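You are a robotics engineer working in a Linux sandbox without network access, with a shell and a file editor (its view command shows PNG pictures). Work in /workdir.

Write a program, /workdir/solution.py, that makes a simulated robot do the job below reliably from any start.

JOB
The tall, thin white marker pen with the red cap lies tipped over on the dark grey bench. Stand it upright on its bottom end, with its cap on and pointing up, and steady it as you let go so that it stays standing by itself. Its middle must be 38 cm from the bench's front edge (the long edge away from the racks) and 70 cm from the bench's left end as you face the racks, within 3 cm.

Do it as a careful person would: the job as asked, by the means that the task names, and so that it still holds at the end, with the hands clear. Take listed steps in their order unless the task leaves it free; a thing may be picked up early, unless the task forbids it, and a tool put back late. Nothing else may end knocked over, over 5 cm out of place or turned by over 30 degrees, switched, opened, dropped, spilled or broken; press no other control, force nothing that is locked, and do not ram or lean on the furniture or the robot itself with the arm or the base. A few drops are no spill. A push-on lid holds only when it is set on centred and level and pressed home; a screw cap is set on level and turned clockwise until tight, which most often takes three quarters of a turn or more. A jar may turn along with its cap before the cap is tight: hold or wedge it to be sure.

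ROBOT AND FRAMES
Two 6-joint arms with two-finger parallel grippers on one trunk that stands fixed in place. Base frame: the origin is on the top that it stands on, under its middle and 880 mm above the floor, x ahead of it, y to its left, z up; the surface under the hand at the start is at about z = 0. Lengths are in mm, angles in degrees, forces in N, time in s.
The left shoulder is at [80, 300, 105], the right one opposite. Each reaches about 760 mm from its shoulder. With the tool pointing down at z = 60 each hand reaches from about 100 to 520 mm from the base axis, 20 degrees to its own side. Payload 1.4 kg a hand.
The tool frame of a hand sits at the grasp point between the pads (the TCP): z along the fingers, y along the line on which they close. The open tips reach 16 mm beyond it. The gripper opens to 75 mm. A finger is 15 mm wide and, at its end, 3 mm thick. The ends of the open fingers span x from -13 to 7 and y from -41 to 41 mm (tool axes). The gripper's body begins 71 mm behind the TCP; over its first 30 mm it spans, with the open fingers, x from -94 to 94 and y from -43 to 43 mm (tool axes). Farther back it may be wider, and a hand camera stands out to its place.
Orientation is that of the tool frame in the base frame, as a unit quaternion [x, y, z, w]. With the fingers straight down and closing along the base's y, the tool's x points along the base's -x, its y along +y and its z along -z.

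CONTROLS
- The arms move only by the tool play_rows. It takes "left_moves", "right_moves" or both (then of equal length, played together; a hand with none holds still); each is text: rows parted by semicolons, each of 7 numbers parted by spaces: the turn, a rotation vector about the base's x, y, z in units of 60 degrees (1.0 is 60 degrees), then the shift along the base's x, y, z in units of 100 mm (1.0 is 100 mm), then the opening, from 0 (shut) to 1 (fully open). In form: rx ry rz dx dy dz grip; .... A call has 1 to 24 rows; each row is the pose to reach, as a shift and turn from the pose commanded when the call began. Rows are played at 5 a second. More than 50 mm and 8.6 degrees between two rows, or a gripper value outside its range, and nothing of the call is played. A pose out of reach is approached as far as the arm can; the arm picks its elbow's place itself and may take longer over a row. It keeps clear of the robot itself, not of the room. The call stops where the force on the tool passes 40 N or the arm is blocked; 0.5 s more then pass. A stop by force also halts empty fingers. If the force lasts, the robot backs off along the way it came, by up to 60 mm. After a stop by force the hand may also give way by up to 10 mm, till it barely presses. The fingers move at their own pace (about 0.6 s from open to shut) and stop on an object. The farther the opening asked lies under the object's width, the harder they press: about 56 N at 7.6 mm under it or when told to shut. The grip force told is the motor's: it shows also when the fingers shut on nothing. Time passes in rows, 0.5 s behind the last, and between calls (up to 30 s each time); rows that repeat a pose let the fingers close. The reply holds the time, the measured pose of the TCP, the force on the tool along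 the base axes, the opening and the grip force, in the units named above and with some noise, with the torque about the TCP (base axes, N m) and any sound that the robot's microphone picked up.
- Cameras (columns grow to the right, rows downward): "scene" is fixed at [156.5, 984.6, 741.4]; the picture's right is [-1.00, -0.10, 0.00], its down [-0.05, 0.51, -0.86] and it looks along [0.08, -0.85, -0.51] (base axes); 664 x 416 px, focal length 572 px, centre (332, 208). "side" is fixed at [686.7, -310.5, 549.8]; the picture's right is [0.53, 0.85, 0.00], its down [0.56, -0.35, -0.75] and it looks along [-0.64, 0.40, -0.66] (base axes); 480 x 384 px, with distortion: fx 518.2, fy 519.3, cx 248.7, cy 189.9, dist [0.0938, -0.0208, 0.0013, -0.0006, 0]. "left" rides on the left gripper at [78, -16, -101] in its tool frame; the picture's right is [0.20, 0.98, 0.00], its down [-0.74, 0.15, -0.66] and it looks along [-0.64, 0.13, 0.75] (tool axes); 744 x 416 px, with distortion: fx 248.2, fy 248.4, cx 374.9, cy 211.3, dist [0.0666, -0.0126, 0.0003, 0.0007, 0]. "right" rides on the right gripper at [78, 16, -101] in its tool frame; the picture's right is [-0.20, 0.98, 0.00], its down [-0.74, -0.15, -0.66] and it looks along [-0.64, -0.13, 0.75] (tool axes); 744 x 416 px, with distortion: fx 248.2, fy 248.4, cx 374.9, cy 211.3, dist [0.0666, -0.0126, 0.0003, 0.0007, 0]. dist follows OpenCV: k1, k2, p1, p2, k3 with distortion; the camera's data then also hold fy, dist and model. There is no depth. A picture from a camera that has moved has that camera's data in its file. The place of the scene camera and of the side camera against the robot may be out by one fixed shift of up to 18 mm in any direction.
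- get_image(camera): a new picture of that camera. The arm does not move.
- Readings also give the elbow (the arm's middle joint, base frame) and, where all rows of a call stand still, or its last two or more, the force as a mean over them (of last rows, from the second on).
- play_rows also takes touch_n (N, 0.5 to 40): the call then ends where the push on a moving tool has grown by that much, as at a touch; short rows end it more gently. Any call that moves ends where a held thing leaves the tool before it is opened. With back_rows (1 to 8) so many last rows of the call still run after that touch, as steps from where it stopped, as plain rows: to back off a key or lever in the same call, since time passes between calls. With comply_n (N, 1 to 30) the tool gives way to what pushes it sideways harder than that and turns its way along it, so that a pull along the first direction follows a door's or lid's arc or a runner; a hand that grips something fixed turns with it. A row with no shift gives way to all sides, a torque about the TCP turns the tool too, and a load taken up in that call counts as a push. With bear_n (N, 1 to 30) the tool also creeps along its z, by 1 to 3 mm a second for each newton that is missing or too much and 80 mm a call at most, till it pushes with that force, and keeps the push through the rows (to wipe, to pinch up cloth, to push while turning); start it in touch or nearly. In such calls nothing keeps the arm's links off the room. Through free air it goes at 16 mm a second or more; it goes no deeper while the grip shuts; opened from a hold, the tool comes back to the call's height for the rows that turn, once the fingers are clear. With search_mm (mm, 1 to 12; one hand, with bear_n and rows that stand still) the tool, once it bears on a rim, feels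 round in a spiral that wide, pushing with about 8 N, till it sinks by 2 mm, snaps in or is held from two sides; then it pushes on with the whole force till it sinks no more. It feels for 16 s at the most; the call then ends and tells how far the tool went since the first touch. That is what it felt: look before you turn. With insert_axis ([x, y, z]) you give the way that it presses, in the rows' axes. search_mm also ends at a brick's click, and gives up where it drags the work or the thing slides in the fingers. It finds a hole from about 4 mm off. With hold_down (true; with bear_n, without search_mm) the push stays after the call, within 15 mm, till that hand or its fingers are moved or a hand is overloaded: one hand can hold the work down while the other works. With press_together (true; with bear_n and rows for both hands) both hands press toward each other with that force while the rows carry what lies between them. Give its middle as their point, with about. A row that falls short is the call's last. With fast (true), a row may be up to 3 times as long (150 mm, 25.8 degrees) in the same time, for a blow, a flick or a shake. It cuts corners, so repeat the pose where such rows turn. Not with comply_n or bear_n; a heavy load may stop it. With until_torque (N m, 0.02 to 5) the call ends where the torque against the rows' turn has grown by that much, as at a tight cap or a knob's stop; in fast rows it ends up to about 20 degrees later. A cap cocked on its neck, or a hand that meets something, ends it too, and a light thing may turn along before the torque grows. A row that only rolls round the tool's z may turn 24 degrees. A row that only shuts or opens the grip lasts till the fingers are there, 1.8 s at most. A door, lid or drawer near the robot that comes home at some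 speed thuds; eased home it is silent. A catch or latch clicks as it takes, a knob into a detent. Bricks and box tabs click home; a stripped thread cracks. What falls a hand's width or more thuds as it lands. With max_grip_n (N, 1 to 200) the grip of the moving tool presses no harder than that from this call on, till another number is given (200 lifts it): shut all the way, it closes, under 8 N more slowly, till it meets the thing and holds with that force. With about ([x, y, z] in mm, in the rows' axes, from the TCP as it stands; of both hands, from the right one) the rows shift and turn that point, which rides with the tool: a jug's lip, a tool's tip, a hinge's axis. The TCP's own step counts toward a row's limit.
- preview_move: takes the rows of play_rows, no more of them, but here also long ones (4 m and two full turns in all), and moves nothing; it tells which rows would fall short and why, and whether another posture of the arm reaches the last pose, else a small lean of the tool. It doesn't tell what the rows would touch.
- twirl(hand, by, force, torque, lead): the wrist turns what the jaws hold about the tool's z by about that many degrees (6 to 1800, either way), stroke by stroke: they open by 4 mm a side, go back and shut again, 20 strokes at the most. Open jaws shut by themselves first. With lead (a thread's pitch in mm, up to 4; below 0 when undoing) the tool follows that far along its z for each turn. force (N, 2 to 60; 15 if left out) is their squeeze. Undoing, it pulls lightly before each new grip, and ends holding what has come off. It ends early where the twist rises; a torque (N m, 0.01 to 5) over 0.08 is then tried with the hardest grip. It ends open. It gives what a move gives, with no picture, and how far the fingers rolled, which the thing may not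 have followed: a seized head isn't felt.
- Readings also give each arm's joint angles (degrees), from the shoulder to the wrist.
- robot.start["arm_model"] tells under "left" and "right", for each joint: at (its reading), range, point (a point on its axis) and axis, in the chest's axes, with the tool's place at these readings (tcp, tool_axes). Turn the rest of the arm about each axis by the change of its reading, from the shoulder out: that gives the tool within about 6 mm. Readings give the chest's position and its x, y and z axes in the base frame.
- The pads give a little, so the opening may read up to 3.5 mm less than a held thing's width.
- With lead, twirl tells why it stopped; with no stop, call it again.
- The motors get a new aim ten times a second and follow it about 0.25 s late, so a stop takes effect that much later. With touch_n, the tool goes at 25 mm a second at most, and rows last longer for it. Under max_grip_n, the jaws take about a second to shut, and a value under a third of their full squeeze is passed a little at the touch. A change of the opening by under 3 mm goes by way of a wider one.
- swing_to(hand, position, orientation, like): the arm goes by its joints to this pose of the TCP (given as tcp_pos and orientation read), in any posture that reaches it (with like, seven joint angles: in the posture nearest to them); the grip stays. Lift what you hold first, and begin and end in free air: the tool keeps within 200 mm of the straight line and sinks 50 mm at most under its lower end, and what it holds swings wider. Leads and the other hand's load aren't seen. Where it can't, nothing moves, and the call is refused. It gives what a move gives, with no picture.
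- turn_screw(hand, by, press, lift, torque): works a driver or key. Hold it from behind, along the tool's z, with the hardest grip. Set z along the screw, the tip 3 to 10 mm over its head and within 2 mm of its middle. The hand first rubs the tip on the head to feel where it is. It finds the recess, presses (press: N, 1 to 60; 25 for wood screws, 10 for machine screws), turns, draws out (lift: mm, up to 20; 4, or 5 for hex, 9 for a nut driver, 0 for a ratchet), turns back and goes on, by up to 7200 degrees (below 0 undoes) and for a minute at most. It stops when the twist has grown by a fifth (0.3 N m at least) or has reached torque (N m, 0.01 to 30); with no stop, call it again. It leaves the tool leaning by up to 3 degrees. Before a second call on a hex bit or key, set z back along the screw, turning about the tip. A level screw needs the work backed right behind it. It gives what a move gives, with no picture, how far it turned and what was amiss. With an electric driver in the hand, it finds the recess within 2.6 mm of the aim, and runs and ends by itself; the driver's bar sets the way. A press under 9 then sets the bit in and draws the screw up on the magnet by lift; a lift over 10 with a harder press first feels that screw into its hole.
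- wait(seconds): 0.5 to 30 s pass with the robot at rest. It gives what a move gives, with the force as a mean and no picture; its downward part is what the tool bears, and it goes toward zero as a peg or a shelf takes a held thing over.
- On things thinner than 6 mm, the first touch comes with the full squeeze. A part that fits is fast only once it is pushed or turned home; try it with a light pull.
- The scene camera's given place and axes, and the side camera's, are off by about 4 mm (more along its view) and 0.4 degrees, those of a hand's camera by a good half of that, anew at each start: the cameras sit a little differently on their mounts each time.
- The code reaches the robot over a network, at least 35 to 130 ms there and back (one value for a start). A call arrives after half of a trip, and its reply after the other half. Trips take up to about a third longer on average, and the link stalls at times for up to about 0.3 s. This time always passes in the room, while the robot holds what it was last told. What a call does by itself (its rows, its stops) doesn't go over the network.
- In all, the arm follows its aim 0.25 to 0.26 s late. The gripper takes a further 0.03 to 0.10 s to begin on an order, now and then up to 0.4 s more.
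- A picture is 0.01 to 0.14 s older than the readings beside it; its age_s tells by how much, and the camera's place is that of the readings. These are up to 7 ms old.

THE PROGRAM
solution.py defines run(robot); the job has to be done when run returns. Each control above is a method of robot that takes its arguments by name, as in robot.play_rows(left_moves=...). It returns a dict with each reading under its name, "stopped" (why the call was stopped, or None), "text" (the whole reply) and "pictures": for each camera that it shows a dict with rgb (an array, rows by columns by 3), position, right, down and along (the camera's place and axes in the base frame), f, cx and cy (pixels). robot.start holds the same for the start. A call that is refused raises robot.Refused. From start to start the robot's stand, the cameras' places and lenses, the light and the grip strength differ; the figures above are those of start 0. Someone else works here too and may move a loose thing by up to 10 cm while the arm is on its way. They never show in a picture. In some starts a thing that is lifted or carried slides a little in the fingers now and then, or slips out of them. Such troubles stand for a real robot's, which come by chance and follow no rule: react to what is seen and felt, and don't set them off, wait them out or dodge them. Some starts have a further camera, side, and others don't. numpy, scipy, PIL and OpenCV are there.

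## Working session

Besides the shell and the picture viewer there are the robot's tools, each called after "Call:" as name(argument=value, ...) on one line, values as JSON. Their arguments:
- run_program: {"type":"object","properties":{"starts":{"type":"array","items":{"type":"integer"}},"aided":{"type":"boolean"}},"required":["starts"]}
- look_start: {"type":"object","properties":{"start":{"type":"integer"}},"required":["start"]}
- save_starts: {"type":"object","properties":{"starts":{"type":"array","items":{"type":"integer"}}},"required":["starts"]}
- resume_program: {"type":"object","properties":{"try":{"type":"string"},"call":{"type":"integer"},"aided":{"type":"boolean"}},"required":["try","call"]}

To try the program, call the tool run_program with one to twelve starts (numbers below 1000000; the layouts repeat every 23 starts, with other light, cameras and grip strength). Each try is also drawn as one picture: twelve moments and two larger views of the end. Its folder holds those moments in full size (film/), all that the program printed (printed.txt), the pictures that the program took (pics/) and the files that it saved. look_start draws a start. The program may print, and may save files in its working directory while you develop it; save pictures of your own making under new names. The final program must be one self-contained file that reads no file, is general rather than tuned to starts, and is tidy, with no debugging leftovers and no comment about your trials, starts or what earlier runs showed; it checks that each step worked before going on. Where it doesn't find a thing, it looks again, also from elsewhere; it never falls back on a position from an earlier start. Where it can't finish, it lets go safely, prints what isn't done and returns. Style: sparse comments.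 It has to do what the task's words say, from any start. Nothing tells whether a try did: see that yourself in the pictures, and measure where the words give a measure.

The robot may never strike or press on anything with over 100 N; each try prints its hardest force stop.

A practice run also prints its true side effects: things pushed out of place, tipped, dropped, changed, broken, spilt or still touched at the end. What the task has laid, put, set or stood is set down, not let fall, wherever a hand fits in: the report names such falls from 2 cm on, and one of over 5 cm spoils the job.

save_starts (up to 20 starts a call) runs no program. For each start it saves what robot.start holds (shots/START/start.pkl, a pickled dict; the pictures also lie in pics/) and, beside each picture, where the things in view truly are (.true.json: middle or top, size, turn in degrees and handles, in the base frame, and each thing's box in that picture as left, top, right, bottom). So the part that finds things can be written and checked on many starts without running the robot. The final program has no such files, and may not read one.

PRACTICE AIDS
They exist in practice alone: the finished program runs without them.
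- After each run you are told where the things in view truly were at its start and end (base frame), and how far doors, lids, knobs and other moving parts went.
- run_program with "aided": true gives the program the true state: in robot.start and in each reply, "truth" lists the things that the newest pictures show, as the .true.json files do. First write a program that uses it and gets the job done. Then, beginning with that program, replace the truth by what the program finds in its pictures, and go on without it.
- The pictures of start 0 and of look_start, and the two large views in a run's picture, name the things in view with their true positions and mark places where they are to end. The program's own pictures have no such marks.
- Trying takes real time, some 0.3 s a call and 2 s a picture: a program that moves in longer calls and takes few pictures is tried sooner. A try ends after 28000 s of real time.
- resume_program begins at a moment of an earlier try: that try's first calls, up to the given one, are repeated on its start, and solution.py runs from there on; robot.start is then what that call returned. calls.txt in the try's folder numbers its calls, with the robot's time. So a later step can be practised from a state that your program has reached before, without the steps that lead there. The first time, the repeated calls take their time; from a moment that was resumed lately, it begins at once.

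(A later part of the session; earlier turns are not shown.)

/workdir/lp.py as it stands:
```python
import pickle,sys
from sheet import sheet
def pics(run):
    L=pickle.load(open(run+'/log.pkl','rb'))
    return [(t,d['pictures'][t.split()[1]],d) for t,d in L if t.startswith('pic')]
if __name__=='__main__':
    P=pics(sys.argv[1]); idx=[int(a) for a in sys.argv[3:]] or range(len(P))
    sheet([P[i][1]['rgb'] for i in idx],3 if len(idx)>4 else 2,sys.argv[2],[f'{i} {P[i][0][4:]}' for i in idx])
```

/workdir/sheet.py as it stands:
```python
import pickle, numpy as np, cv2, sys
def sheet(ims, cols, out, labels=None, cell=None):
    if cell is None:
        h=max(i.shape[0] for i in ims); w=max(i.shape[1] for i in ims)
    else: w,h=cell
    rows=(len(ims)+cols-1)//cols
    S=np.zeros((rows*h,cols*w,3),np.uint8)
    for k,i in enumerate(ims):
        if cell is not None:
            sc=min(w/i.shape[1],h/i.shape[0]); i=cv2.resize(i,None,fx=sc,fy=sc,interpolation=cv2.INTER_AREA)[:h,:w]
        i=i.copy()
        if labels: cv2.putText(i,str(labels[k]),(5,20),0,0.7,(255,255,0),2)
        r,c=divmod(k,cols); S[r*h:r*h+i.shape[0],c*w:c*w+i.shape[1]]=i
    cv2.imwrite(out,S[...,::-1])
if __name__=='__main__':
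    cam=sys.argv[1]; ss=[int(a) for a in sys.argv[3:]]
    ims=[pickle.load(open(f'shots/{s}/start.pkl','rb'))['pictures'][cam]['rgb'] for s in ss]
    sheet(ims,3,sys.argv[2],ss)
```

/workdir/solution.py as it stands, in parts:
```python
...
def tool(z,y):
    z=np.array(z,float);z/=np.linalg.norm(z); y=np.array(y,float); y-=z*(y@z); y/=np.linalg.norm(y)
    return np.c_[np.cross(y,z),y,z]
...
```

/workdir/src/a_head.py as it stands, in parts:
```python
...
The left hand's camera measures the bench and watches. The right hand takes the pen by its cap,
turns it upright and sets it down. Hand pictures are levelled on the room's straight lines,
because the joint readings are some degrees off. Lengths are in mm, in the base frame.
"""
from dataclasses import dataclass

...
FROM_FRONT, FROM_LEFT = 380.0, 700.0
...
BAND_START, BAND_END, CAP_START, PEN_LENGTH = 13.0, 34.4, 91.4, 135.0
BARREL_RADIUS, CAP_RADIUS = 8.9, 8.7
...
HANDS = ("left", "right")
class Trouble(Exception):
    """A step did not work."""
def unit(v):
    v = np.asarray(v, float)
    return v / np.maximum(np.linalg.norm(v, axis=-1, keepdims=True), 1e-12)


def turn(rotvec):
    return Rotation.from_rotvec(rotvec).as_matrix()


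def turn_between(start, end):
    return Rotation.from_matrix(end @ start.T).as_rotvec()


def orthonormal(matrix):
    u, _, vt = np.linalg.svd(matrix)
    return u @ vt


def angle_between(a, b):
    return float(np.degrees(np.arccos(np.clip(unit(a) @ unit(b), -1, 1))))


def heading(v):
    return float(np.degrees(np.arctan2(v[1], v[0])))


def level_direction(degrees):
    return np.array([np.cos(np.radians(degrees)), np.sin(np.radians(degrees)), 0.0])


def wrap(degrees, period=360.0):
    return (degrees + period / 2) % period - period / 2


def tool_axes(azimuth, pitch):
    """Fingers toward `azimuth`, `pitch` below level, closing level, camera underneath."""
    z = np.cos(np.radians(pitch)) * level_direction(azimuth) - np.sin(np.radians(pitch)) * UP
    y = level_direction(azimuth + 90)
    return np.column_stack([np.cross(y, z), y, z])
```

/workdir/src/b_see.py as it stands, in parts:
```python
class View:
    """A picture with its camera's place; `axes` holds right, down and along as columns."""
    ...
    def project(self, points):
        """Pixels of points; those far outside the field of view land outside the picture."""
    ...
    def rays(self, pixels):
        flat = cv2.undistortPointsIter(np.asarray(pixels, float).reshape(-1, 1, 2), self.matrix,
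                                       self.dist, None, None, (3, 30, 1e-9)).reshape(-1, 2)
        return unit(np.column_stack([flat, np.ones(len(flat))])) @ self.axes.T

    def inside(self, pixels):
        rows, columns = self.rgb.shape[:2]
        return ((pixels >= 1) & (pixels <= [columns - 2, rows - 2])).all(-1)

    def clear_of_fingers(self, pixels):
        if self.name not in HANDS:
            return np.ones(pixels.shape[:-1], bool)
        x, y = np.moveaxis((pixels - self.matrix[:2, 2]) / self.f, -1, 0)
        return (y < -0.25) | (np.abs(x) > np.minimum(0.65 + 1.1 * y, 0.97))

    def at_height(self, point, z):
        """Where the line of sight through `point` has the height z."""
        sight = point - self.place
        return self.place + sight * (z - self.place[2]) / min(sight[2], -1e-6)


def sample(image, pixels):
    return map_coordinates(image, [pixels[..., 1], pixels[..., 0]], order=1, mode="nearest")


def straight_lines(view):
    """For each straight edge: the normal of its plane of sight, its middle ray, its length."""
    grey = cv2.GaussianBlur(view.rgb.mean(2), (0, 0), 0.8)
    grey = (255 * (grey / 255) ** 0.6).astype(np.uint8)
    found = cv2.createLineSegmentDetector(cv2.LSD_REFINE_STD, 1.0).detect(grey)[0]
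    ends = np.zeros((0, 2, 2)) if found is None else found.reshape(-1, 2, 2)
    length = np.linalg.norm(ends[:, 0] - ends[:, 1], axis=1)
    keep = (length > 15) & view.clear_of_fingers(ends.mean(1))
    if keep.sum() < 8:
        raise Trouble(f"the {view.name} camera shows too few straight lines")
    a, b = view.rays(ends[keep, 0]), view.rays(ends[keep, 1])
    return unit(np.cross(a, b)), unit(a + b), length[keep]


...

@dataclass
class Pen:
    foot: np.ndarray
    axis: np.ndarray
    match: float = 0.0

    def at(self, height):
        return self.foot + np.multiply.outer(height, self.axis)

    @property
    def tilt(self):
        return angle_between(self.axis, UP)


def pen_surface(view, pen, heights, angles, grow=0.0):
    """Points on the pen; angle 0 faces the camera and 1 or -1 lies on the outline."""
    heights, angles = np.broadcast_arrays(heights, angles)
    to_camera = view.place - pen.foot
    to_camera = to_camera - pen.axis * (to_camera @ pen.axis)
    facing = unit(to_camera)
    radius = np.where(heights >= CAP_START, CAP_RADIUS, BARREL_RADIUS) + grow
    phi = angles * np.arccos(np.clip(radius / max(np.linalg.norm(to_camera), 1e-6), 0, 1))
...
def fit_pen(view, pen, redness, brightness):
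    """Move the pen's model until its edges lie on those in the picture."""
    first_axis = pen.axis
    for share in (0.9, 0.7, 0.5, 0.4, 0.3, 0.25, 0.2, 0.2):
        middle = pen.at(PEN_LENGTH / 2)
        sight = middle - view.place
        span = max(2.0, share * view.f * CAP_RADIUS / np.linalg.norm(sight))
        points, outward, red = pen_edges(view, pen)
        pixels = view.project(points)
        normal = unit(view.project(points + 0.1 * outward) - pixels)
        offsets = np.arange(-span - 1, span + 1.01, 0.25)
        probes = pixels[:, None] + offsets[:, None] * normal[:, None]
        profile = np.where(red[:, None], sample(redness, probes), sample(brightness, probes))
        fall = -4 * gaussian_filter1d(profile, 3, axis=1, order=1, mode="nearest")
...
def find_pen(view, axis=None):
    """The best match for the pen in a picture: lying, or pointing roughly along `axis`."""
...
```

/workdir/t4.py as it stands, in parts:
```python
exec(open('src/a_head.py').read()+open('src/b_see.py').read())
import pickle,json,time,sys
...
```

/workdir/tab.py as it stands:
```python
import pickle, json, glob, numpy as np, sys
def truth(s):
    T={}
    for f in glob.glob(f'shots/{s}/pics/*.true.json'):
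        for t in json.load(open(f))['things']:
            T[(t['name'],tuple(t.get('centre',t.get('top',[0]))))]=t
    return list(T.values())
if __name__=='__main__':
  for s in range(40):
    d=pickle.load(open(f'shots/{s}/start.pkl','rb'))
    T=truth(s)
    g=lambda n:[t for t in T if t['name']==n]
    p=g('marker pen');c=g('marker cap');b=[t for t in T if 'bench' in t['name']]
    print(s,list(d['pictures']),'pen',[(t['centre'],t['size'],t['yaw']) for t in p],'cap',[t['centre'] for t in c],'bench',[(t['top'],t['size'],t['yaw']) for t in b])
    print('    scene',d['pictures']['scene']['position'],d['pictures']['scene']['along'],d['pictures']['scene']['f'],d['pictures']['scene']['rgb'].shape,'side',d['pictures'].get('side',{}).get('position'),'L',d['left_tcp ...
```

```bash
cd /workdir && python3 - <<'EOF'
s=open('src/b_see.py').read()
a=s.index('def straight_lines'); b=s.index('@dataclass')
s=s[:a]+'''def straight_lines(view, pen=None):
    """For each straight edge but the pen's: the normal of its plane of sight, its ray and length."""
    grey = cv2.GaussianBlur(view.rgb.mean(2), (0, 0), 0.8)
    grey = (255 * (grey / 255) ** 0.6).astype(np.uint8)
    found = cv2.createLineSegmentDetector(cv2.LSD_REFINE_STD, 1.0).detect(grey)[0]
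    if found is None:
        raise Trouble(f"the {view.name} camera shows no straight lines")
    ends = found.reshape(-1, 2, 2)
    lengths = np.linalg.norm(ends[:, 0] - ends[:, 1], axis=1)
    a, b = view.rays(ends[:, 0]), view.rays(ends[:, 1])
    keep = (lengths > 15) & view.clear_of_fingers(ends.mean(1))
    if pen:
        keep &= np.abs(unit(a + b) @ view.plane_of(pen)) > 0.15
    return unit(np.cross(a, b))[keep], unit(a + b)[keep], lengths[keep]


def square_up(normals, middles, lengths, yaw, hold_yaw):
    """The turn that makes most lines run along the axes, its spread in degrees and its support."""
    fix = turn(np.radians(yaw) * UP)
    damping = np.diag(np.radians([5, 5, 0.001 if hold_yaw else 5]) ** -2)
    for slack in np.radians([4, 4, 3, 2, 2, 1.5, 1, 1, 0.7, 0.7, 0.5, 0.5, 0.5]):
        n, m = normals @ fix.T, middles @ fix.T
        reach = np.sqrt(np.maximum(1 - m ** 2, 0.04))
        axis = np.eye(3)[np.abs(n / reach).argmin(1)]
        miss = (n / reach * axis).sum(1)
        sigma = np.hypot(slack, np.radians(25 / lengths))
        support = np.minimum(lengths, 150) / (1 + (miss / sigma) ** 2) ** 2
        weight = support / 30 / sigma ** 2
        slope = np.cross(n, axis / reach)
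        normal = slope.T @ (slope * weight[:, None]) + damping
        fix = turn(-np.linalg.solve(normal, slope.T @ (weight * miss))) @ fix
    return fix, np.degrees(np.sqrt(np.diag(np.linalg.inv(normal)))), support.sum()


def best_square(normals, middles, lengths, yaw=None):
    guesses = range(-12, 13, 4) if yaw is None else [yaw]
    fits = [square_up(normals, middles, lengths, guess, yaw is not None) for guess in guesses]
    fix, spread, _ = max(fits, key=lambda fit: fit[2])
    if spread[:2].max() > 0.6 or angle_between(fix[:, 2], UP) > 10:
        raise Trouble("the room's lines give no level")
    return fix


def colour_steps(view, origin, outward, lane):
    """Straight changes of colour across a lane on the bench's plane, nearest first.

    Each is its distance along `outward` and its change in lightness and warmth.
    """
    distances = np.arange(0, 700, 1.5)
    pixels = view.project(origin + np.multiply.outer(distances, outward)[:, None]
                          + np.multiply.outer(lane, np.cross(UP, outward)))
    r, g, b = (np.log(sample(view.rgb[..., k], pixels) + 8) for k in range(3))
    steps = 7.5 * gaussian_filter1d(np.dstack([(r + g + b) / 3, 3 * (r - b)]), 3, axis=0, order=1)
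    steps *= cv2.erode(view.inside(pixels).astype(np.uint8), np.ones((13, 1)))[..., None]
    windows = np.lib.stride_tricks.sliding_window_view(steps, min(31, len(lane)), axis=1)[:, ::3]
    lasting = np.clip(0, *np.percentile(windows, [25, 75], axis=-1))
    best = lasting[np.arange(len(distances)), np.linalg.norm(lasting, axis=-1).argmax(1)]
    size = np.linalg.norm(best, axis=1)
    return [(origin @ outward + distances[k], best[k]) for k in range(4, len(size) - 4)
            if size[k] > 0.12 and size[k] == size[k - 4:k + 5].max()]


def agreed(values):
    """The mean of the largest group of measurements that agree, if there is one."""
    groups = [[v for v in values if abs(v - value) < 22] for value in values]
    group = max(groups, key=len, default=[])
    if len(group) < 2:
        raise Trouble("the bench's edges were not seen clearly")
    return float(np.mean(group))


def bench_corner(views, room):
    """The corner of front edge and left end, from levelled pictures taken over the bench."""
    ahead, leftward = room[:, 0], room[:, 1]
    fronts, ends = [], []
    for view in views:
        steps = colour_steps(view, view.place * [1, 1, 0], -ahead, np.arange(-400, 400, 4.0))
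        steps = [step for step in steps if step[1].sum() > 0.2]
        fronts += [max(steps, key=lambda step: step[1].sum())] if steps else []
    front = agreed([distance for distance, _ in fronts])
    to_floor = np.mean([change for distance, change in fronts if abs(distance - front) < 22], 0)
    for view in views:
        origin = (view.place @ leftward) * leftward - front * ahead
        steps = colour_steps(view, origin, leftward, -np.arange(12, 110, 4.0))
        ends += [distance for distance, change in steps
                 if change @ to_floor > 0.5 * to_floor @ to_floor][:1]
    return agreed(ends) * leftward - front * ahead


'''+s[b:]
s=s.replace('''        return self.place + sight * (z - self.place[2]) / min(sight[2], -1e-6)
''','''        return self.place + sight * (z - self.place[2]) / min(sight[2], -1e-6)

    def plane_of(self, pen):
        """The normal of the plane through the camera and the pen's axis."""
        return unit(np.cross(pen.foot - self.place, pen.axis))
''')
s=s.replace('''    @property
    def tilt(self):
        return angle_between(self.axis, UP)
''','''    @property
    def middle(self):
        return self.at(PEN_LENGTH / 2)

    @property
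    def tilt(self):
        return angle_between(self.axis, UP)

    @property
    def stands(self):
        return self.tilt < 45
''')
s=s.replace("middle = pen.at(PEN_LENGTH / 2)\n        sight","middle = pen.middle\n        sight")
s+='''

def find_resting_pen(view):
    """The pen as it lies or stands on the bench, from a levelled picture."""
    found = []
    for pen in filter(None, (find_pen(view), find_pen(view, UP))):
        plane = view.plane_of(pen)
        axis = unit(UP - plane * plane[2] if pen.stands else np.cross(plane, UP))
        axis *= np.sign(axis @ pen.axis)
        middle = view.at_height(pen.middle, PEN_LENGTH / 2 if pen.stands else BARREL_RADIUS)
        misfit = np.linalg.norm(middle - pen.middle) / np.linalg.norm(middle - view.place)
        if misfit < 0.15 and angle_between(axis, pen.axis) < 25:
            found.append(Pen(middle - axis * PEN_LENGTH / 2, axis, pen.match - misfit))
    return max(found, key=lambda pen: pen.match, default=None)
'''
open('src/b_see.py','w').write(s)
h=open('src/a_head.py').read()
h=h.replace('from dataclasses import dataclass','from dataclasses import dataclass, replace')
h=h.replace('''
UP = np''','''
GRIP_FORCE = 25.0
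FULL_OPENING = 75.0
CARRY_HEIGHT = 22.0

UP = np''')
open('src/a_head.py','w').write(h)
EOF
cat > src/c_arm.py <<'EOF'


class Arm:
    """One arm with its camera. Moves are reckoned from the measured pose, which takes out sag."""

    JOINTS = [0, 1, 3, 4, 5, 6]

    def __init__(self, robot, name, room):
        self.robot, self.name, self.room = robot, name, room
        self.reading = robot.start
        self.opening = FULL_OPENING
        self.azimuth = self.fix = self.held = None
        model, chest = robot.start["arm_model"][name], np.array(robot.start["chest position"])
        self.zero = np.radians(model["at"])[self.JOINTS]
        self.limits = np.radians(model["range"])[self.JOINTS]
        self.pivots = np.array(model["point"])[self.JOINTS] + chest
        self.hinges = unit(model["axis"])[self.JOINTS]
        self.tool = np.array(model["tcp"]) + chest, orthonormal(np.transpose(model["tool_axes"]))
        self.base = self.pivots[0] * [1, 1, 0]

    @property
    def place(self):
        return np.array(self.reading[f"{self.name}_tcp_pos"], float)

    @property
    def axes(self):
        return Rotation.from_quat(self.reading[f"{self.name}_orientation"]).as_matrix()

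    @property
    def joints(self):
        return np.radians(self.reading[f"{self.name}_joint angles"])[self.JOINTS]

    @property
    def width(self):
        return self.reading[f"{self.name}_width"]

    def bearing(self, point):
        return heading(point - self.base)

    def forward(self, joints):
        """The tool's place and axes, and each joint's pivot and hinge."""
        axes, shift, pivots, hinges = np.eye(3), np.zeros(3), [], []
        turns = turn(self.hinges * (joints - self.zero)[:, None])
        for pivot, hinge, step in zip(self.pivots, self.hinges, turns):
            pivots.append(axes @ pivot + shift)
            hinges.append(axes @ hinge)
            axes = axes @ step
            shift = pivots[-1] - axes @ pivot
        return axes @ self.tool[0] + shift, axes @ self.tool[1], np.array(pivots), np.array(hinges)

    def solve(self, place, axes, margin=1.0):
        """Joint angles for a pose, `margin` degrees inside their limits, or None."""
        joints = self.zero.copy()
        for _ in range(60):
            at, turned, pivots, hinges = self.forward(joints)
            error = np.r_[place - at, 200 * turn_between(turned, axes)]
            if np.abs(error).max() < 0.1:
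                joints = wrap(joints, 2 * np.pi)
                spare = np.minimum(joints - self.limits[:, 0], self.limits[:, 1] - joints)
                spare[2] -= np.radians(3 * margin)
                return joints if np.degrees(spare.min()) > margin else None
            slope = np.vstack([np.cross(hinges, at - pivots).T, 200 * hinges.T])
            step = np.linalg.solve(slope.T @ slope + 25 * np.eye(6), slope.T @ error)
            joints += step * min(1, 0.4 / np.abs(step).max())
        return None

    def follow(self, poses, **options):
        self.azimuth = self.fix = None
        place, axes = self.place, self.axes
        for first in range(0, len(poses), 24):
            part = poses[first:first + 24]
            rows = [np.r_[np.degrees(turn_between(axes, a)) / 60, (p - place) / 100,
                          self.opening / FULL_OPENING] for p, a in part]
            text = "; ".join(" ".join(f"{value:.4f}" for value in row) for row in rows)
            self.reading = self.robot.play_rows(**{f"{self.name}_moves": text}, **options)
            if self.reading["stopped"]:
                raise Trouble(self.reading["stopped"])
            place, axes = part[-1]
        if self.held and not self.holds_pen():
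            raise Trouble("the pen slipped out of the fingers")

    def line(self, place, axes, stride=15.0):
        self.follow(divide(lambda s: (self.place + s * (place - self.place),
                                      turn(s * turn_between(self.axes, axes)) @ self.axes), stride))

    def shift(self, by):
        self.line(self.place + by, self.axes)

    def route(self, place, axes):
        """The way to a pose by evenly turning joints, as a function of its share."""
        start, end = self.joints, self.solve(place, axes)
        if end is None:
            raise Trouble(f"the {self.name} hand can't reach where it has to go")
        return lambda s: self.forward(start + s * (end - start))[:2]

    def swing(self, place, axes):
        self.follow(divide(self.route(place, axes), 32.0))

    def carry(self, place, axes):
        """Swing with the held pen's lowest point kept just over the bench."""
        route = self.route(place, axes)

        def low_route(share):
            at, turned = route(share)
            return over_bench(self.held, at, turned), turned

        self.follow(divide(low_route, 18.0))

    def feel_down(self, depth):
        """Sink in small steps until the tool stalls, then take back most of the push."""
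        step, heights = 1.5, [self.place[2]]
        while len(heights) < 4 or heights[-4] - heights[-1] > step:
            if len(heights) * step > depth + 10:
                raise Trouble("the bench was not felt where it was expected")
            self.shift(-step * UP)
            heights.append(self.place[2])
        self.shift(2 * step * UP)

    def set_opening(self, opening):
        self.opening = opening
        self.follow([(self.place, self.axes)] * 3, max_grip_n=GRIP_FORCE)

    def holds_pen(self):
        return self.opening == 0 and abs(self.width - 2 * BARREL_RADIUS) < 5

    def look(self, level=False, yaw=None, pen=None):
        """A picture, corrected by the last levelling as long as the arm hasn't moved since."""
        view = View(self.name, self.robot.get_image(camera=self.name)["pictures"][self.name])
        if level:
            normals, middles, lengths = straight_lines(view, pen)
            fix = best_square(normals @ self.room, middles @ self.room, lengths, yaw)
            self.fix = self.room @ fix @ self.room.T
        if self.fix is not None:
            # The error of the readings lies mostly in the wrist, so it shifts the camera too.
            pivots, hinges = (part[3:] for part in self.forward(self.joints)[2:])
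            errors = np.linalg.lstsq(hinges.T, turn_between(np.eye(3), self.fix), rcond=0.2)[0]
            view.place = view.place + errors @ np.cross(hinges, view.place - pivots)
            view.axes = self.fix @ view.axes
        return view

    def park(self, azimuth):
        """Draw the hand in, high over the bench, with its camera looking out."""
        if azimuth != self.azimuth:
            self.swing(self.base + 200 * level_direction(azimuth) + 230 * UP, tool_axes(azimuth, 68))
            self.azimuth = azimuth

    def survey(self, azimuth, yaw=None):
        self.park(azimuth)
        return self.look(self.fix is None, yaw)


def divide(path, stride):
    """Poses along a path, at most `stride` apart, with the last one repeated to settle."""
    count = 1
    while True:
        poses = [path(share) for share in np.linspace(0, 1, count + 1)]
        largest = max(max(np.linalg.norm(q - p), 260 * np.linalg.norm(turn_between(a, b)))
                      for (p, a), (q, b) in zip(poses, poses[1:]))
        if largest <= stride:
            return poses[1:] + poses[-1:]
        count = int(count * largest / stride) + 1


def in_base_frame(held, place, axes):
    return Pen(place + axes @ held.foot, axes @ held.axis)


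def over_bench(held, place, axes, height=CARRY_HEIGHT):
    """`place`, raised or lowered until the held pen's lowest point has this height."""
    pen = in_base_frame(held, place, axes)
    lowest = min(pen.foot[2], pen.at(PEN_LENGTH)[2]) - BARREL_RADIUS * np.hypot(*pen.axis[:2])
    return place + (height - lowest) * UP
EOF
cat > src/d_job.py <<'EOF'


@dataclass
class Grasp:
    """A pinch at a height on the pen, leaning toward the camera's end of it."""

    arm: Arm
    height: float
    lean: float = 0.0
    way: int = 1  # 1: the camera is on the foot's side, -1: on the cap's

    def pose(self, pen, stand_off=0.0):
        to_hand = -level_direction(self.arm.bearing(pen.foot)) if pen.stands else UP
        along = self.way * pen.axis
        across = unit(np.cross(to_hand, along))
        to_hand = np.cross(along, across)
        axes = turn(np.radians(self.lean) * across) @ np.column_stack([-along, across, -to_hand])
        depth = 2.0 if pen.stands else 7.5 + 0.15 * self.lean
        return pen.at(self.height) + (depth + stand_off) * to_hand, axes

    def viewpoints(self, pen):
        """A far and a near pose from which the hand's camera sees the pen's length."""
        if pen.stands:
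            return self.pose(pen, 85), self.pose(pen, 45)
        return (replace(self, height=PEN_LENGTH / 2 - 15 * self.way, lean=0).pose(pen, 80),
                replace(self, height=min(self.height, 80)).pose(pen, 32))

    def in_reach(self, pen, margin):
        return all(self.arm.solve(*pose, margin) is not None
                   for pose in (self.pose(pen), *self.viewpoints(pen)))


class Job:
    def __init__(self, robot):
        self.robot = robot
        self.fixed_cameras = [name for name in robot.start["pictures"] if name not in HANDS]
        self.room = self.room_axes()
        self.left, self.right = (Arm(robot, name, self.room) for name in HANDS)
        self.stations = {"left": -30.0, "right": 45.0}
        self.goal = self.yaw_error = None

    def room_axes(self):
        """The directions of the room's lines, which the bench's edges follow."""
        lines = [straight_lines(View(name, self.robot.start["pictures"][name]))
                 for name in self.fixed_cameras]
        fix = best_square(*map(np.concatenate, zip(*lines)))
        return turn(-np.radians(heading(fix[:, 0])) * UP)

    def find_goal(self):
        self.right.park(self.stations["right"])
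        self.left.opening = 4.0
        views, yaws = [], []
        for azimuth in (-85, 90, 120, 105, 70, -70):
            try:
                views.append(self.left.survey(azimuth))
                yaws.append(heading(self.left.fix[:, 0]))
                if len(views) >= 3:
                    corner = bench_corner(views, self.room)
                    break
            except Trouble as trouble:
                print(f"Looking again: {trouble}.")
        else:
            raise Trouble("the bench's front edge and left end were not found")
        self.goal = corner + self.room @ [FROM_FRONT, -FROM_LEFT, 0]
        self.yaw_error = float(np.median(yaws))
        self.stations["left"] = self.left.bearing(self.goal) + 18

    def watch(self):
        return self.left.survey(self.stations["left"], self.yaw_error)

    def locate(self):
        looks = [self.watch, partial(self.right.survey, self.stations["right"])]
        looks += [partial(self.left.survey, azimuth, self.yaw_error) for azimuth in (-55, -85, 15)]
        looks += [partial(self.right.survey, 80)]
        looks += [lambda name=name: View(name, self.robot.get_image(camera=name)["pictures"][name])
                  for name in self.fixed_cameras]
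        for look in looks * 2:
            try:
                pen = find_resting_pen(look())
            except Trouble as trouble:
                print(f"Looking again: {trouble}.")
                continue
            if pen:
                return pen
        raise Trouble("the pen is not to be seen")

    def off_goal(self, pen):
        return float(np.linalg.norm((pen.middle - self.goal)[:2]))

    def cap_grasp(self, pen, margin):
        """The grasp that keeps the hand's camera well over the bench once the pen is upright."""
        leans = (20, 40, 60) if pen.stands else (20, 17, 14, 11)
        grasps = (Grasp(self.right, 104, lean) for lean in leans)
        return next((grasp for grasp in grasps if grasp.in_reach(pen, margin)), None)

    def pick(self, pen, choose):
        """Approach under the hand's own camera and pinch the pen; `choose` gives the grasp."""
        grasp = choose(pen)
        arm = grasp.arm
        other = self.left if arm is self.right else self.right
        if np.linalg.norm((other.place - pen.at(grasp.height))[:2]) < 200:
            other.park(15 if other is self.left else self.stations["right"])
        arm.opening = 46.0
        far = True
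        for _ in range(6):
            arm.swing(*grasp.viewpoints(pen)[0 if far else 1])
            seen = find_pen(arm.look(), UP if pen.stands else None)
            if not seen or seen.stands != pen.stands or abs(seen.middle[2] - pen.middle[2]) > 30:
                raise Trouble("the pen is no longer in front of the hand")
            change = np.linalg.norm(seen.at(grasp.height) - pen.at(grasp.height))
            settled = not far and change < 10 and angle_between(seen.axis, pen.axis) < 8
            pen, far, grasp = seen, change > 40, choose(seen)
            if not grasp:
                raise Trouble("the pen has moved out of this grasp's reach")
            if settled:
                break
        else:
            raise Trouble("the pen does not keep still")

        place, axes = grasp.pose(pen)
        arm.line(*grasp.pose(pen, 16 if pen.stands else 22))
        if pen.stands:
            arm.line(place, axes, 8.0)
        else:
            arm.line(place + 5 * UP, axes, 8.0)
            arm.feel_down(18)
        if np.linalg.norm(arm.place - place) > 12:
            raise Trouble("the fingers did not get round the pen")
        arm.set_opening(0)
        if not arm.holds_pen():
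            raise Trouble("the fingers closed without the pen")
        # Closing centres the pen between the pads.
        arm.held = Pen((pen.foot - arm.place) @ arm.axes * [1, 0, 1],
                       unit(pen.axis @ arm.axes * [1, 0, 1]))
        arm.shift(CARRY_HEIGHT * UP)

    def spots(self):
        """Ways for the pen to lie near the goal so that its cap is easy to take."""
        bearing = self.right.bearing(self.goal)
        middle = self.right.base + 350 * level_direction(bearing) + BARREL_RADIUS * UP
        axes = (level_direction(bearing + by) for by in (-60, 60, -80, 80, -35, 35, 0))
        pens = (Pen(middle - axis * PEN_LENGTH / 2, axis) for axis in axes)
        return [pen for pen in pens if self.cap_grasp(pen, 5)]

    def lay_down(self, arm):
        """Put the held pen on one of those spots."""
        held = arm.held
        way = -np.sign(held.axis[0])
        own = np.column_stack([held.axis, [0, way, 0], np.cross(held.axis, [0, way, 0])])
        for spot in self.spots():
            axes = np.column_stack([spot.axis, np.cross(UP, spot.axis), UP]) @ own.T
            place = spot.foot - axes @ held.foot
            if arm.solve(place + CARRY_HEIGHT * UP, axes) is not None:
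                arm.carry(place + CARRY_HEIGHT * UP, axes)
                arm.line(place + 10 * UP, axes, 8.0)
                break
        arm.feel_down(150)

    def move_into_reach(self, pen):
        spots = [] if pen.stands else self.spots()
        for arm, way in product((self.right, self.left), (1, -1)):
            grasp = Grasp(arm, PEN_LENGTH / 2, way=way)
            if grasp.in_reach(pen, 3) and any(grasp.in_reach(spot, 5) for spot in spots):
                self.pick(pen, lambda seen: grasp if grasp.in_reach(seen, 1) else None)
                return self.lay_down(arm)
        raise Trouble("the pen is out of both hands' reach")

    def turn_upright(self):
        arm = self.right
        pitch = np.degrees(np.arctan2(-arm.held.axis[2], -arm.held.axis[0]))
        axes = tool_axes(arm.bearing(self.goal), pitch)
        self.watch()
        arm.carry(self.goal + CARRY_HEIGHT * UP - axes @ arm.held.foot, axes)

    def held_pen(self):
        """The pen in the right hand: the left camera gives one plane of its axis, the pads another."""
        arm, view = self.right, self.watch()
        expected = in_base_frame(arm.held, arm.place, arm.axes)
        pen = find_pen(view, UP) or find_pen(self.watch(), expected.axis)
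        if not pen:
            raise Trouble("the pen is not seen in the hand")
        try:
            arm.look(level=True, pen=expected)
            closing = arm.fix @ arm.axes[:, 1]
        except Trouble:
            closing = arm.axes[:, 1]
        axis = unit(np.cross(view.plane_of(pen), closing))
        axis *= np.sign(axis[2])
        return Pen(pen.middle - axis * PEN_LENGTH / 2, axis)

    def straighten(self, pen, shift):
        """Turn the held pen upright about its foot and shift it."""
        arm = self.right
        fix = turn(unit(np.cross(pen.axis, UP)) * np.radians(pen.tilt))
        place = arm.place + shift + np.linalg.norm(arm.held.foot) * (UP - pen.axis)
        axes = fix @ arm.axes
        if (place + axes @ HAND_CAMERA)[2] < 32 or arm.solve(place, axes) is None:
            raise Trouble("the pen has shifted too far in the fingers")
        arm.line(place, axes, 10.0)

    def set_down(self):
        hover = self.goal + 10 * UP
        for _ in range(6):
            pen = self.held_pen()
            if pen.tilt < 1.5 and np.linalg.norm(pen.foot - hover) < 6:
                break
            self.straighten(pen, hover - pen.foot)
        for _ in range(3):
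            self.right.feel_down(35)
            pen = self.held_pen()
            for _ in range(3):
                if pen.tilt > 1.5:
                    self.straighten(pen, np.zeros(3))
                    pen = self.held_pen()
            if pen.tilt < 3 and pen.foot[2] < 7:
                return
        raise Trouble("the pen would not come to stand straight")

    def withdraw(self, arm):
        """Let go little by little, so that the fingers still steady the pen, and draw back."""
        if arm.holds_pen():
            arm.held = None
            for gap in (4, 8, 14):
                arm.set_opening(2 * BARREL_RADIUS + gap)
        arm.held = None
        if arm.azimuth is None:
            arm.set_opening(56.0)
            if arm.width < 40:
                raise Trouble("the fingers do not open")
            if arm.place[2] < 190:
                arm.shift(-55 * arm.axes[:, 2] + 15 * UP)
            arm.park(self.stations[arm.name])

    def attempt(self, pen, directly):
        try:
            if self.cap_grasp(pen, 3) and (directly or pen.stands):
                self.pick(pen, lambda seen: self.cap_grasp(seen, 1.5))
                self.turn_upright()
                self.set_down()
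            else:
                self.move_into_reach(pen)
            return True
        except (Trouble, self.robot.Refused) as trouble:
            print(f"Trying again: {trouble}.")
            for arm in (self.left, self.right):
                if arm.held and arm.holds_pen():
                    with suppress(Trouble):
                        self.lay_down(arm)
            return False
        finally:
            for arm in (self.right, self.left):
                self.withdraw(arm)

    def work(self):
        self.find_goal()
        failures = 0
        for _ in range(12):
            pen = self.locate()
            if pen.tilt < 5 and self.off_goal(pen) < 15:
                self.left.park(15)
                print(f"The pen stands upright, about {self.off_goal(pen):.0f} mm from its place.")
                return
            failures = 0 if self.attempt(pen, failures % 3 != 2) else failures + 1
        raise Trouble("no attempt left the pen standing in its place")


def run(robot):
    try:
        Job(robot).work()
    except (Trouble, robot.Refused) as trouble:
        print(f"Not done, the pen does not stand in its place: {trouble}.")
EOF
python3 - <<'EOF'
h=open('/workdir/src/a_head.py').read()
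h=h.replace('from dataclasses import dataclass, replace','from contextlib import suppress\nfrom dataclasses import dataclass, replace\nfrom functools import partial\nfrom itertools import product')
h=h.replace('FULL_OPENING = 75.0\n','FULL_OPENING = 75.0\nHAND_CAMERA = np.array([78.0, 0.0, -101.0])\n')
open('/workdir/src/a_head.py','w').write(h)
EOF
cat > build.sh <<'EOF'
#!/bin/bash
cat src/a_head.py src/b_see.py src/c_arm.py src/d_job.py > final.py
if [ -n "$1" ]; then cat final.py "$@" > solution.py; else cp final.py solution.py; fi
EOF
chmod +x build.sh; cat src/a_head.py src/b_see.py src/c_arm.py src/d_job.py > final.py
cat > t8.py <<'EOF'
from final import *
import pickle,time,json
from lp import pics
from tab import truth
np.set_printoptions(precision=1,suppress=True,linewidth=200)
class Fake:
    def __init__(s,start): s.start=start
for s,(fx,ly,pc) in enumerate([(-80,710,(331,-91)),(-130,810,(281,10)),(-130,760,(281,-40))]):
    L=pickle.load(open(f'runs/006_start{s}/log.pkl','rb')); r=Fake(L[0][1]); job=Job(r); P=pics(f'runs/006_start{s}')
    def look(i,yaw=None):
        r.get_image=lambda camera:P[i][2]; job.left.reading=P[i][2]; return job.left.look(True,yaw)
    V=[];Y=[]
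    for i in (2,9,10): V.append(look(i)); Y.append(heading(job.left.fix[:,0]))
    t=time.time(); c=bench_corner(V,job.room); print('corner',c,(fx,ly),np.array(Y),heading(job.room[:,0]),round(time.time()-t,1))
    job.goal=c+job.room@[380,-700,0]
    for i in (3,4,5,13):
        v=look(i,np.median(Y)); p=find_resting_pen(v); print(i,p and (p.at(61)[:2]-pc-(c[:2]-(fx,ly)),round(heading(p.axis),1),round(p.match,2)))
    print('spots',[round(heading(p.axis)) for p in job.spots()])
    az=job.left.bearing(job.goal)+18; v=look(4); 
    R=tool_axes(az,68); p=job.left.base+200*level_direction(az)+230*UP
    R0,p0=job.left.axes,job.left.place; v=View('left',P[4][1]); v.place=p+R@R0.T@(v.place-p0); v.axes=R@R0.T@v.axes
    print('observer',az,v.project(np.array([job.goal,job.goal+160*UP,[*pc,9]])).tolist())
    for hd in (0,):
      print('heading',hd)
      for dx in (100,50,0,-50,-100):
        print([ (lambda g:g.lean if g else 0)(job.cap_grasp(Pen(np.array([pc[0]-61+dx,pc[1]+dy,9.]),level_direction(hd)),3)) for dy in (100,50,0,-50,-100)])
EOF
python3 t8.py
```

```text
corner [-83.2 708.1   0. ] (-80, 710) [-5.  -4.8 -5. ] 0.08491121608342636 0.4
3 (array([8.8, 5.1]), -0.9, np.float64(0.94))
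4 (array([1.3, 7.3]), -0.5, np.float64(0.97))
5 (array([1.1, 5.7]), -0.7, np.float64(0.99))
13 (array([3.2, 5.6]), -0.8, np.float64(0.98))
spots [-8, 112, -28, 132, 17, 87, 52]
observer -32.7856658768565 [[286.38325424977427, 98.61734272961458], [253.15153656295143, 196.19610794224104], [249.7818045389336, 135.09129707889264]]
heading 0
[0, 0, 0, 0, 0]
[0, 0, 0, 11, 14]
[0, 11, 14, 17, 20]
[14, 20, 20, 20, 20]
[20, 20, 20, 20, 20]
corner [-116.9  809.4    0. ] (-130, 810) [-2.7 -2.7 -2.8] -0.09442422317892477 0.4
3 (array([ 2.6, -4. ]), -0.7, np.float64(0.99))
4 (array([-3.1, -1.4]), -0.4, np.float64(0.98))
5 None
13 (array([ 1.2, -0.8]), -0.4, np.float64(0.98))
spots [4, 124, -16, 144, 29, 99, 64]
observer -25.42940311582509 [[302.23243513252663, 30.85117378171165], [262.6415634862637, 145.01212318108446], [236.64208251635438, 69.8526619668904]]
heading 0
[0, 0, 0, 0, 0]
[0, 0, 0, 11, 14]
[0, 0, 14, 20, 20]
[0, 17, 20, 20, 20]
[14, 20, 20, 20, 20]
corner [-133.5  757.4    0. ] (-130, 760) [0.6 0.8 0.8] -0.09231848139532177 0.4
3 (array([ 3.6, -7.9]), -0.9, np.float64(0.99))
4 (array([ 0.9, -5. ]), -0.4, np.float64(1.0))
5 None
13 (array([-1.3, -4.8]), -0.5, np.float64(1.0))
spots [3, 123, -17, 143, 28, 98, 63]
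observer -34.67297812822449 [[298.2456815990878, 55.192544602805754], [261.5417952316501, 164.17452951297855], [259.62493806517057, 107.60368333354388]]
heading 0
[0, 0, 0, 0, 11]
[0, 0, 11, 14, 17]
[0, 14, 20, 20, 20]
[17, 20, 20, 20, 20]
[20, 20, 20, 20, 20]
```

```bash
cd /workdir && sed -i 's/tool_axes(azimuth, 68))/tool_axes(azimuth, 71))/' src/c_arm.py && cat > src/z_log.py <<'EOF'


import pickle, traceback, functools
np.set_printoptions(precision=1, suppress=True, linewidth=200)
LOG = []; NOTES = []
def note(*a): NOTES.append(' '.join(str(x) for x in a))
class Tap:
    def __init__(s, r): s._r = r; s.start = r.start; s.Refused = r.Refused; LOG.append(('start', {}, r.start))
    def __getattr__(s, n):
        def call(**k):
            out = getattr(s._r, n)(**k)
            if out.get('truth') or n != 'play_rows' or True: LOG.append((n, k, out))
            return out
        return call
def true_pen():
    for n, k, d in LOG[::-1]:
        if n == 'get_image' and d.get('truth'):
            T = {t['name']: t for t in d['truth']}
            if 'marker pen' in T and 'marker cap' in T:
                a, b = np.array(T['marker pen']['centre']), np.array(T['marker cap']['centre']); ax = unit(b - a)
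                return f"TRUE foot {a-61*ax} ax {ax*57.3} tilt {T['marker pen']['tilt']} low {T['marker pen']['foot_top_z'][0]}"
            return 'TRUE ?'
    return ''
def trace(cls, name, show):
    f = getattr(cls, name)
    @functools.wraps(f)
    def g(self, *a, **k):
        try: out = f(self, *a, **k)
        except Trouble as t: note(len(LOG) - 1, name, 'TROUBLE', t); raise
        note(len(LOG) - 1, name, show(self, out, *a)); return out
    setattr(cls, name, g)
P = lambda p: f"foot {p.foot} ax {p.axis*57.3} m {p.match:.2f}"
trace(Job, 'find_goal', lambda s, o: f"{s.goal} yaw {s.yaw_error:.1f}")
trace(Job, 'locate', lambda s, o: P(o) + ' ' + true_pen())
trace(Job, 'held_pen', lambda s, o: P(o) + f" tilt {o.tilt:.1f} fix {s.right.fix is not None} " + true_pen())
trace(Job, 'pick', lambda s, o, *a: [(P(x.held), x.width) for x in (s.left, s.right) if x.held])
trace(Job, 'move_into_reach', lambda s, o, *a: '')
trace(Job, 'turn_upright', lambda s, o, *a: s.right.place)
trace(Job, 'straighten', lambda s, o, *a: s.right.place)
_fd = Arm.feel_down
def fd(self, depth):
    n = len(LOG); z0 = self.place[2]
    try: _fd(self, depth)
    finally: note(len(LOG) - 1, 'feel', round(z0, 1), np.diff([z0] + [d[self.name + '_tcp_pos'][2] for _, _, d in LOG[n:]]))
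Arm.feel_down = fd
_fp = find_pen
def find_pen(view, axis=None):
    p = _fp(view, axis)
    if view.name == 'right' or p is None and axis is not None: note(len(LOG) - 1, '  see', view.name, p and P(p))
    return p
_run = run
def run(robot):
    try: _run(Tap(robot))
    except Exception: traceback.print_exc(); print(traceback.format_exc())
    finally:
        open('notes.txt', 'w').write('\n'.join(NOTES) + '\n'); pickle.dump(LOG, open('log.pkl', 'wb'))
EOF
./build.sh src/z_log.py && python3 -c "import solution"
```

```text
(no output)
```

Call:
run_program(starts=[0,1,2], aided=true)

```text
start 0: the program ran to its end; ended at 70 s after 53 calls; force stops 0; side effects: none; picture: runs/008_start0/film.png
truly, at the start (base frame, mm): marker pen middle [331.0, -91.0, 9.0], turned -90.0 degrees; pricing bench top [277.0, 10.0, 0.0], turned -90.0 degrees; surface cleaner bottle middle [400.0, 485.0, 131.0], turned -96.0 degrees; marker cap middle [383.0, -91.0, 9.0], turned -90.0 degrees; bottle cap middle [401.0, 495.0, 251.0], turned -96.0 degrees; rubber stamp middle [230.0, -340.0, 39.0], turned -90.0 degrees; stock card middle [350.0, -300.0, 0.0], turned -93.0 degrees; sponge middle [240.0, 490.0, 16.0]; price list middle [505.0, -90.0, 0.0]; bathroom cleaner bottle middle [724.0, 228.0, 115.0], turned -90.0 degrees; floor cleaner bottle middle [415.0, 635.0, 131.0], turned -82.0 degrees; bottle cap middle [724.0, 228.0, 217.0], turned -90.0 degrees; ink pad middle [484.0, -310.0, 6.0], turned -90.0 degrees; bottle cap middle [250.0, -480.0, 217.0], turned -97.0 degrees; bathroom cleaner bottle middle [730.0, 441.0, 115.0], turned -86.0 degrees; bathroom cleaner bottle middle [250.0, -480.0, 115.0], turned -97.0 degrees
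truly, at the end (base frame, mm): marker pen middle [305.0, 0.0, 61.0], turned 34.0 degrees; pricing bench top [277.0, 10.0, 0.0], turned -90.0 degrees; bottle cap middle [401.0, 495.0, 251.0], turned -96.0 degrees; marker cap middle [305.0, 0.0, 113.0], turned 34.0 degrees; surface cleaner bottle middle [400.0, 485.0, 131.0], turned -96.0 degrees; sponge middle [240.0, 490.0, 16.0]; rubber stamp middle [230.0, -340.0, 39.0], turned -90.0 degrees; spray bottle middle [240.0, 635.0, 135.0], turned -90.0 degrees; stock card middle [350.0, -300.0, 0.0], turned -93.0 degrees; bottle cap middle [250.0, -480.0, 217.0], turned -97.0 degrees; bottle cap middle [413.0, 649.0, 249.0], turned -82.0 degrees; floor cleaner bottle middle [415.0, 635.0, 131.0], turned -82.0 degrees; bathroom cleaner bottle middle [250.0, -480.0, 115.0], turned -97.0 degrees; price list middle [505.0, -90.0, 0.0]; ink pad middle [484.0, -310.0, 6.0], turned -90.0 degrees; bottle cap middle [449.0, -462.0, 197.0], turned -85.0 degrees
truly, parts that move: spray bottle trigger turns from 0 (shut) to 20 (open) degrees: -0 at the start, -0 to -0 on the way, -0 at the end; ink pad lid turns from 0 (shut) to 175 (open) degrees: 175 at the start, 175 to 175 on the way, 175 at the end
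The pen stands upright, about 7 mm from its place.

start 1: the program ran to its end; ended at 72 s after 55 calls; force stops 0; side effects: none; picture: runs/008_start1/film.png
truly, at the start (base frame, mm): marker pen middle [281.0, 10.0, 9.0], turned -90.0 degrees; pricing bench top [226.0, 110.0, 0.0], turned -90.0 degrees; ink pad middle [434.0, -210.0, 6.0], turned -90.0 degrees; bottle cap middle [399.0, -361.0, 197.0], turned -85.0 degrees; stock card middle [300.0, -200.0, 0.0], turned -93.0 degrees; toilet cleaner bottle middle [400.0, -372.0, 94.0], turned -85.0 degrees; ink pad lid middle [509.0, -210.0, 12.0], turned to 175.0 degrees (shut 0.0, open 175.0); rubber stamp middle [180.0, -240.0, 39.0], turned -90.0 degrees; bathroom cleaner bottle middle [200.0, -380.0, 115.0], turned -97.0 degrees; marker cap middle [333.0, 9.0, 9.0], turned -90.0 degrees; price list middle [455.0, 10.0, 0.0]; bottle cap middle [386.0, -502.0, 197.0], turned -100.0 degrees; toilet cleaner bottle middle [385.0, -512.0, 94.0], turned -100.0 degrees; bottle cap middle [527.0, -507.0, 197.0], turned -102.0 degrees; dented toilet cleaner bottle middle [525.0, -517.0, 94.0], turned -102.0 degrees; toilet cleaner bottle middle [702.0, -105.0, 94.0], turned -74.0 degrees
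truly, at the end (base frame, mm): marker pen middle [249.0, 111.0, 61.0], turned 46.0 degrees; pricing bench top [226.0, 110.0, 0.0], turned -90.0 degrees; rubber stamp middle [180.0, -240.0, 39.0], turned -90.0 degrees; bottle cap middle [200.0, -380.0, 217.0], turned -97.0 degrees; stock card middle [300.0, -200.0, 0.0], turned -93.0 degrees; bottle cap middle [351.0, 595.0, 251.0], turned -96.0 degrees; bathroom cleaner bottle middle [200.0, -380.0, 115.0], turned -97.0 degrees; marker cap middle [249.0, 111.0, 113.0], turned 46.0 degrees; surface cleaner bottle middle [350.0, 585.0, 131.0], turned -96.0 degrees; bottle cap middle [399.0, -361.0, 197.0], turned -85.0 degrees; sponge middle [190.0, 590.0, 16.0]; ink pad middle [434.0, -210.0, 6.0], turned -90.0 degrees; toilet cleaner bottle middle [400.0, -372.0, 94.0], turned -85.0 degrees; bottle cap middle [210.0, -510.0, 217.0], turned -78.0 degrees; bathroom cleaner bottle middle [210.0, -510.0, 115.0], turned -78.0 degrees; price list middle [455.0, 10.0, 0.0]
truly, parts that move: ink pad lid turns from 0 (shut) to 175 (open) degrees: 175 at the start, 175 to 175 on the way, 175 at the end; pen drawer slides from 0 (shut) to 320 (open) mm: 0 at the start, 0 to 0 on the way, 0 at the end; brush drawer slides from 0 (shut) to 320 (open) mm: 0 at the start, 0 to 0 on the way, 0 at the end; card drawer slides from 0 (shut) to 320 (open) mm: 0 at the start, 0 to 0 on the way, 0 at the end; spray bottle trigger turns from 0 (shut) to 20 (open) degrees: -0 at the start, -0 to -0 on the way, -0 at the end
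The pen stands upright, about 2 mm from its place.

start 2: the program ran to its end; ended at 75 s after 55 calls; force stops 0; side effects: none; picture: runs/008_start2/film.png
truly, at the start (base frame, mm): marker pen middle [281.0, -40.0, 9.0], turned -90.0 degrees; pricing bench top [226.0, 60.0, 0.0], turned -90.0 degrees; bottle cap middle [399.0, -411.0, 197.0], turned -85.0 degrees; ink pad middle [434.0, -260.0, 6.0], turned -90.0 degrees; toilet cleaner bottle middle [400.0, -422.0, 94.0], turned -85.0 degrees; ink pad lid middle [509.0, -260.0, 12.0], turned to 175.0 degrees (shut 0.0, open 175.0); stock card middle [300.0, -250.0, 0.0], turned -93.0 degrees; bathroom cleaner bottle middle [200.0, -430.0, 115.0], turned -97.0 degrees; rubber stamp middle [180.0, -290.0, 39.0], turned -90.0 degrees; bottle cap middle [200.0, -430.0, 217.0], turned -97.0 degrees; marker cap middle [333.0, -41.0, 9.0], turned -90.0 degrees; bottle cap middle [386.0, -552.0, 197.0], turned -100.0 degrees; toilet cleaner bottle middle [385.0, -562.0, 94.0], turned -100.0 degrees; price list middle [455.0, -40.0, 0.0]; bottle cap middle [527.0, -557.0, 197.0], turned -102.0 degrees; dented toilet cleaner bottle middle [525.0, -567.0, 94.0], turned -102.0 degrees
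truly, at the end (base frame, mm): marker pen middle [254.0, 62.0, 61.0], turned 44.0 degrees; pricing bench top [226.0, 60.0, 0.0], turned -90.0 degrees; bottle cap middle [351.0, 545.0, 251.0], turned -96.0 degrees; rubber stamp middle [180.0, -290.0, 39.0], turned -90.0 degrees; surface cleaner bottle middle [350.0, 535.0, 131.0], turned -96.0 degrees; marker cap middle [254.0, 62.0, 113.0], turned 44.0 degrees; stock card middle [300.0, -250.0, 0.0], turned -93.0 degrees; bottle cap middle [200.0, -430.0, 217.0], turned -97.0 degrees; sponge middle [190.0, 540.0, 16.0]; bathroom cleaner bottle middle [200.0, -430.0, 115.0], turned -97.0 degrees; bottle cap middle [399.0, -411.0, 197.0], turned -85.0 degrees; ink pad middle [434.0, -260.0, 6.0], turned -90.0 degrees; price list middle [455.0, -40.0, 0.0]; toilet cleaner bottle middle [400.0, -422.0, 94.0], turned -85.0 degrees; spray bottle middle [190.0, 685.0, 135.0], turned -90.0 degrees; floor cleaner bottle middle [365.0, 685.0, 131.0], turned -82.0 degrees
truly, parts that move: ink pad lid turns from 0 (shut) to 175 (open) degrees: 175 at the start, 175 to 175 on the way, 175 at the end; pen drawer slides from 0 (shut) to 320 (open) mm: 0 at the start, 0 to 0 on the way, 0 at the end; card drawer slides from 0 (shut) to 320 (open) mm: 0 at the start, 0 to 0 on the way, 0 at the end; spray bottle trigger turns from 0 (shut) to 20 (open) degrees: -0 at the start, -0 to -0 on the way, -0 at the end
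The pen stands upright, about 7 mm from its place.
```

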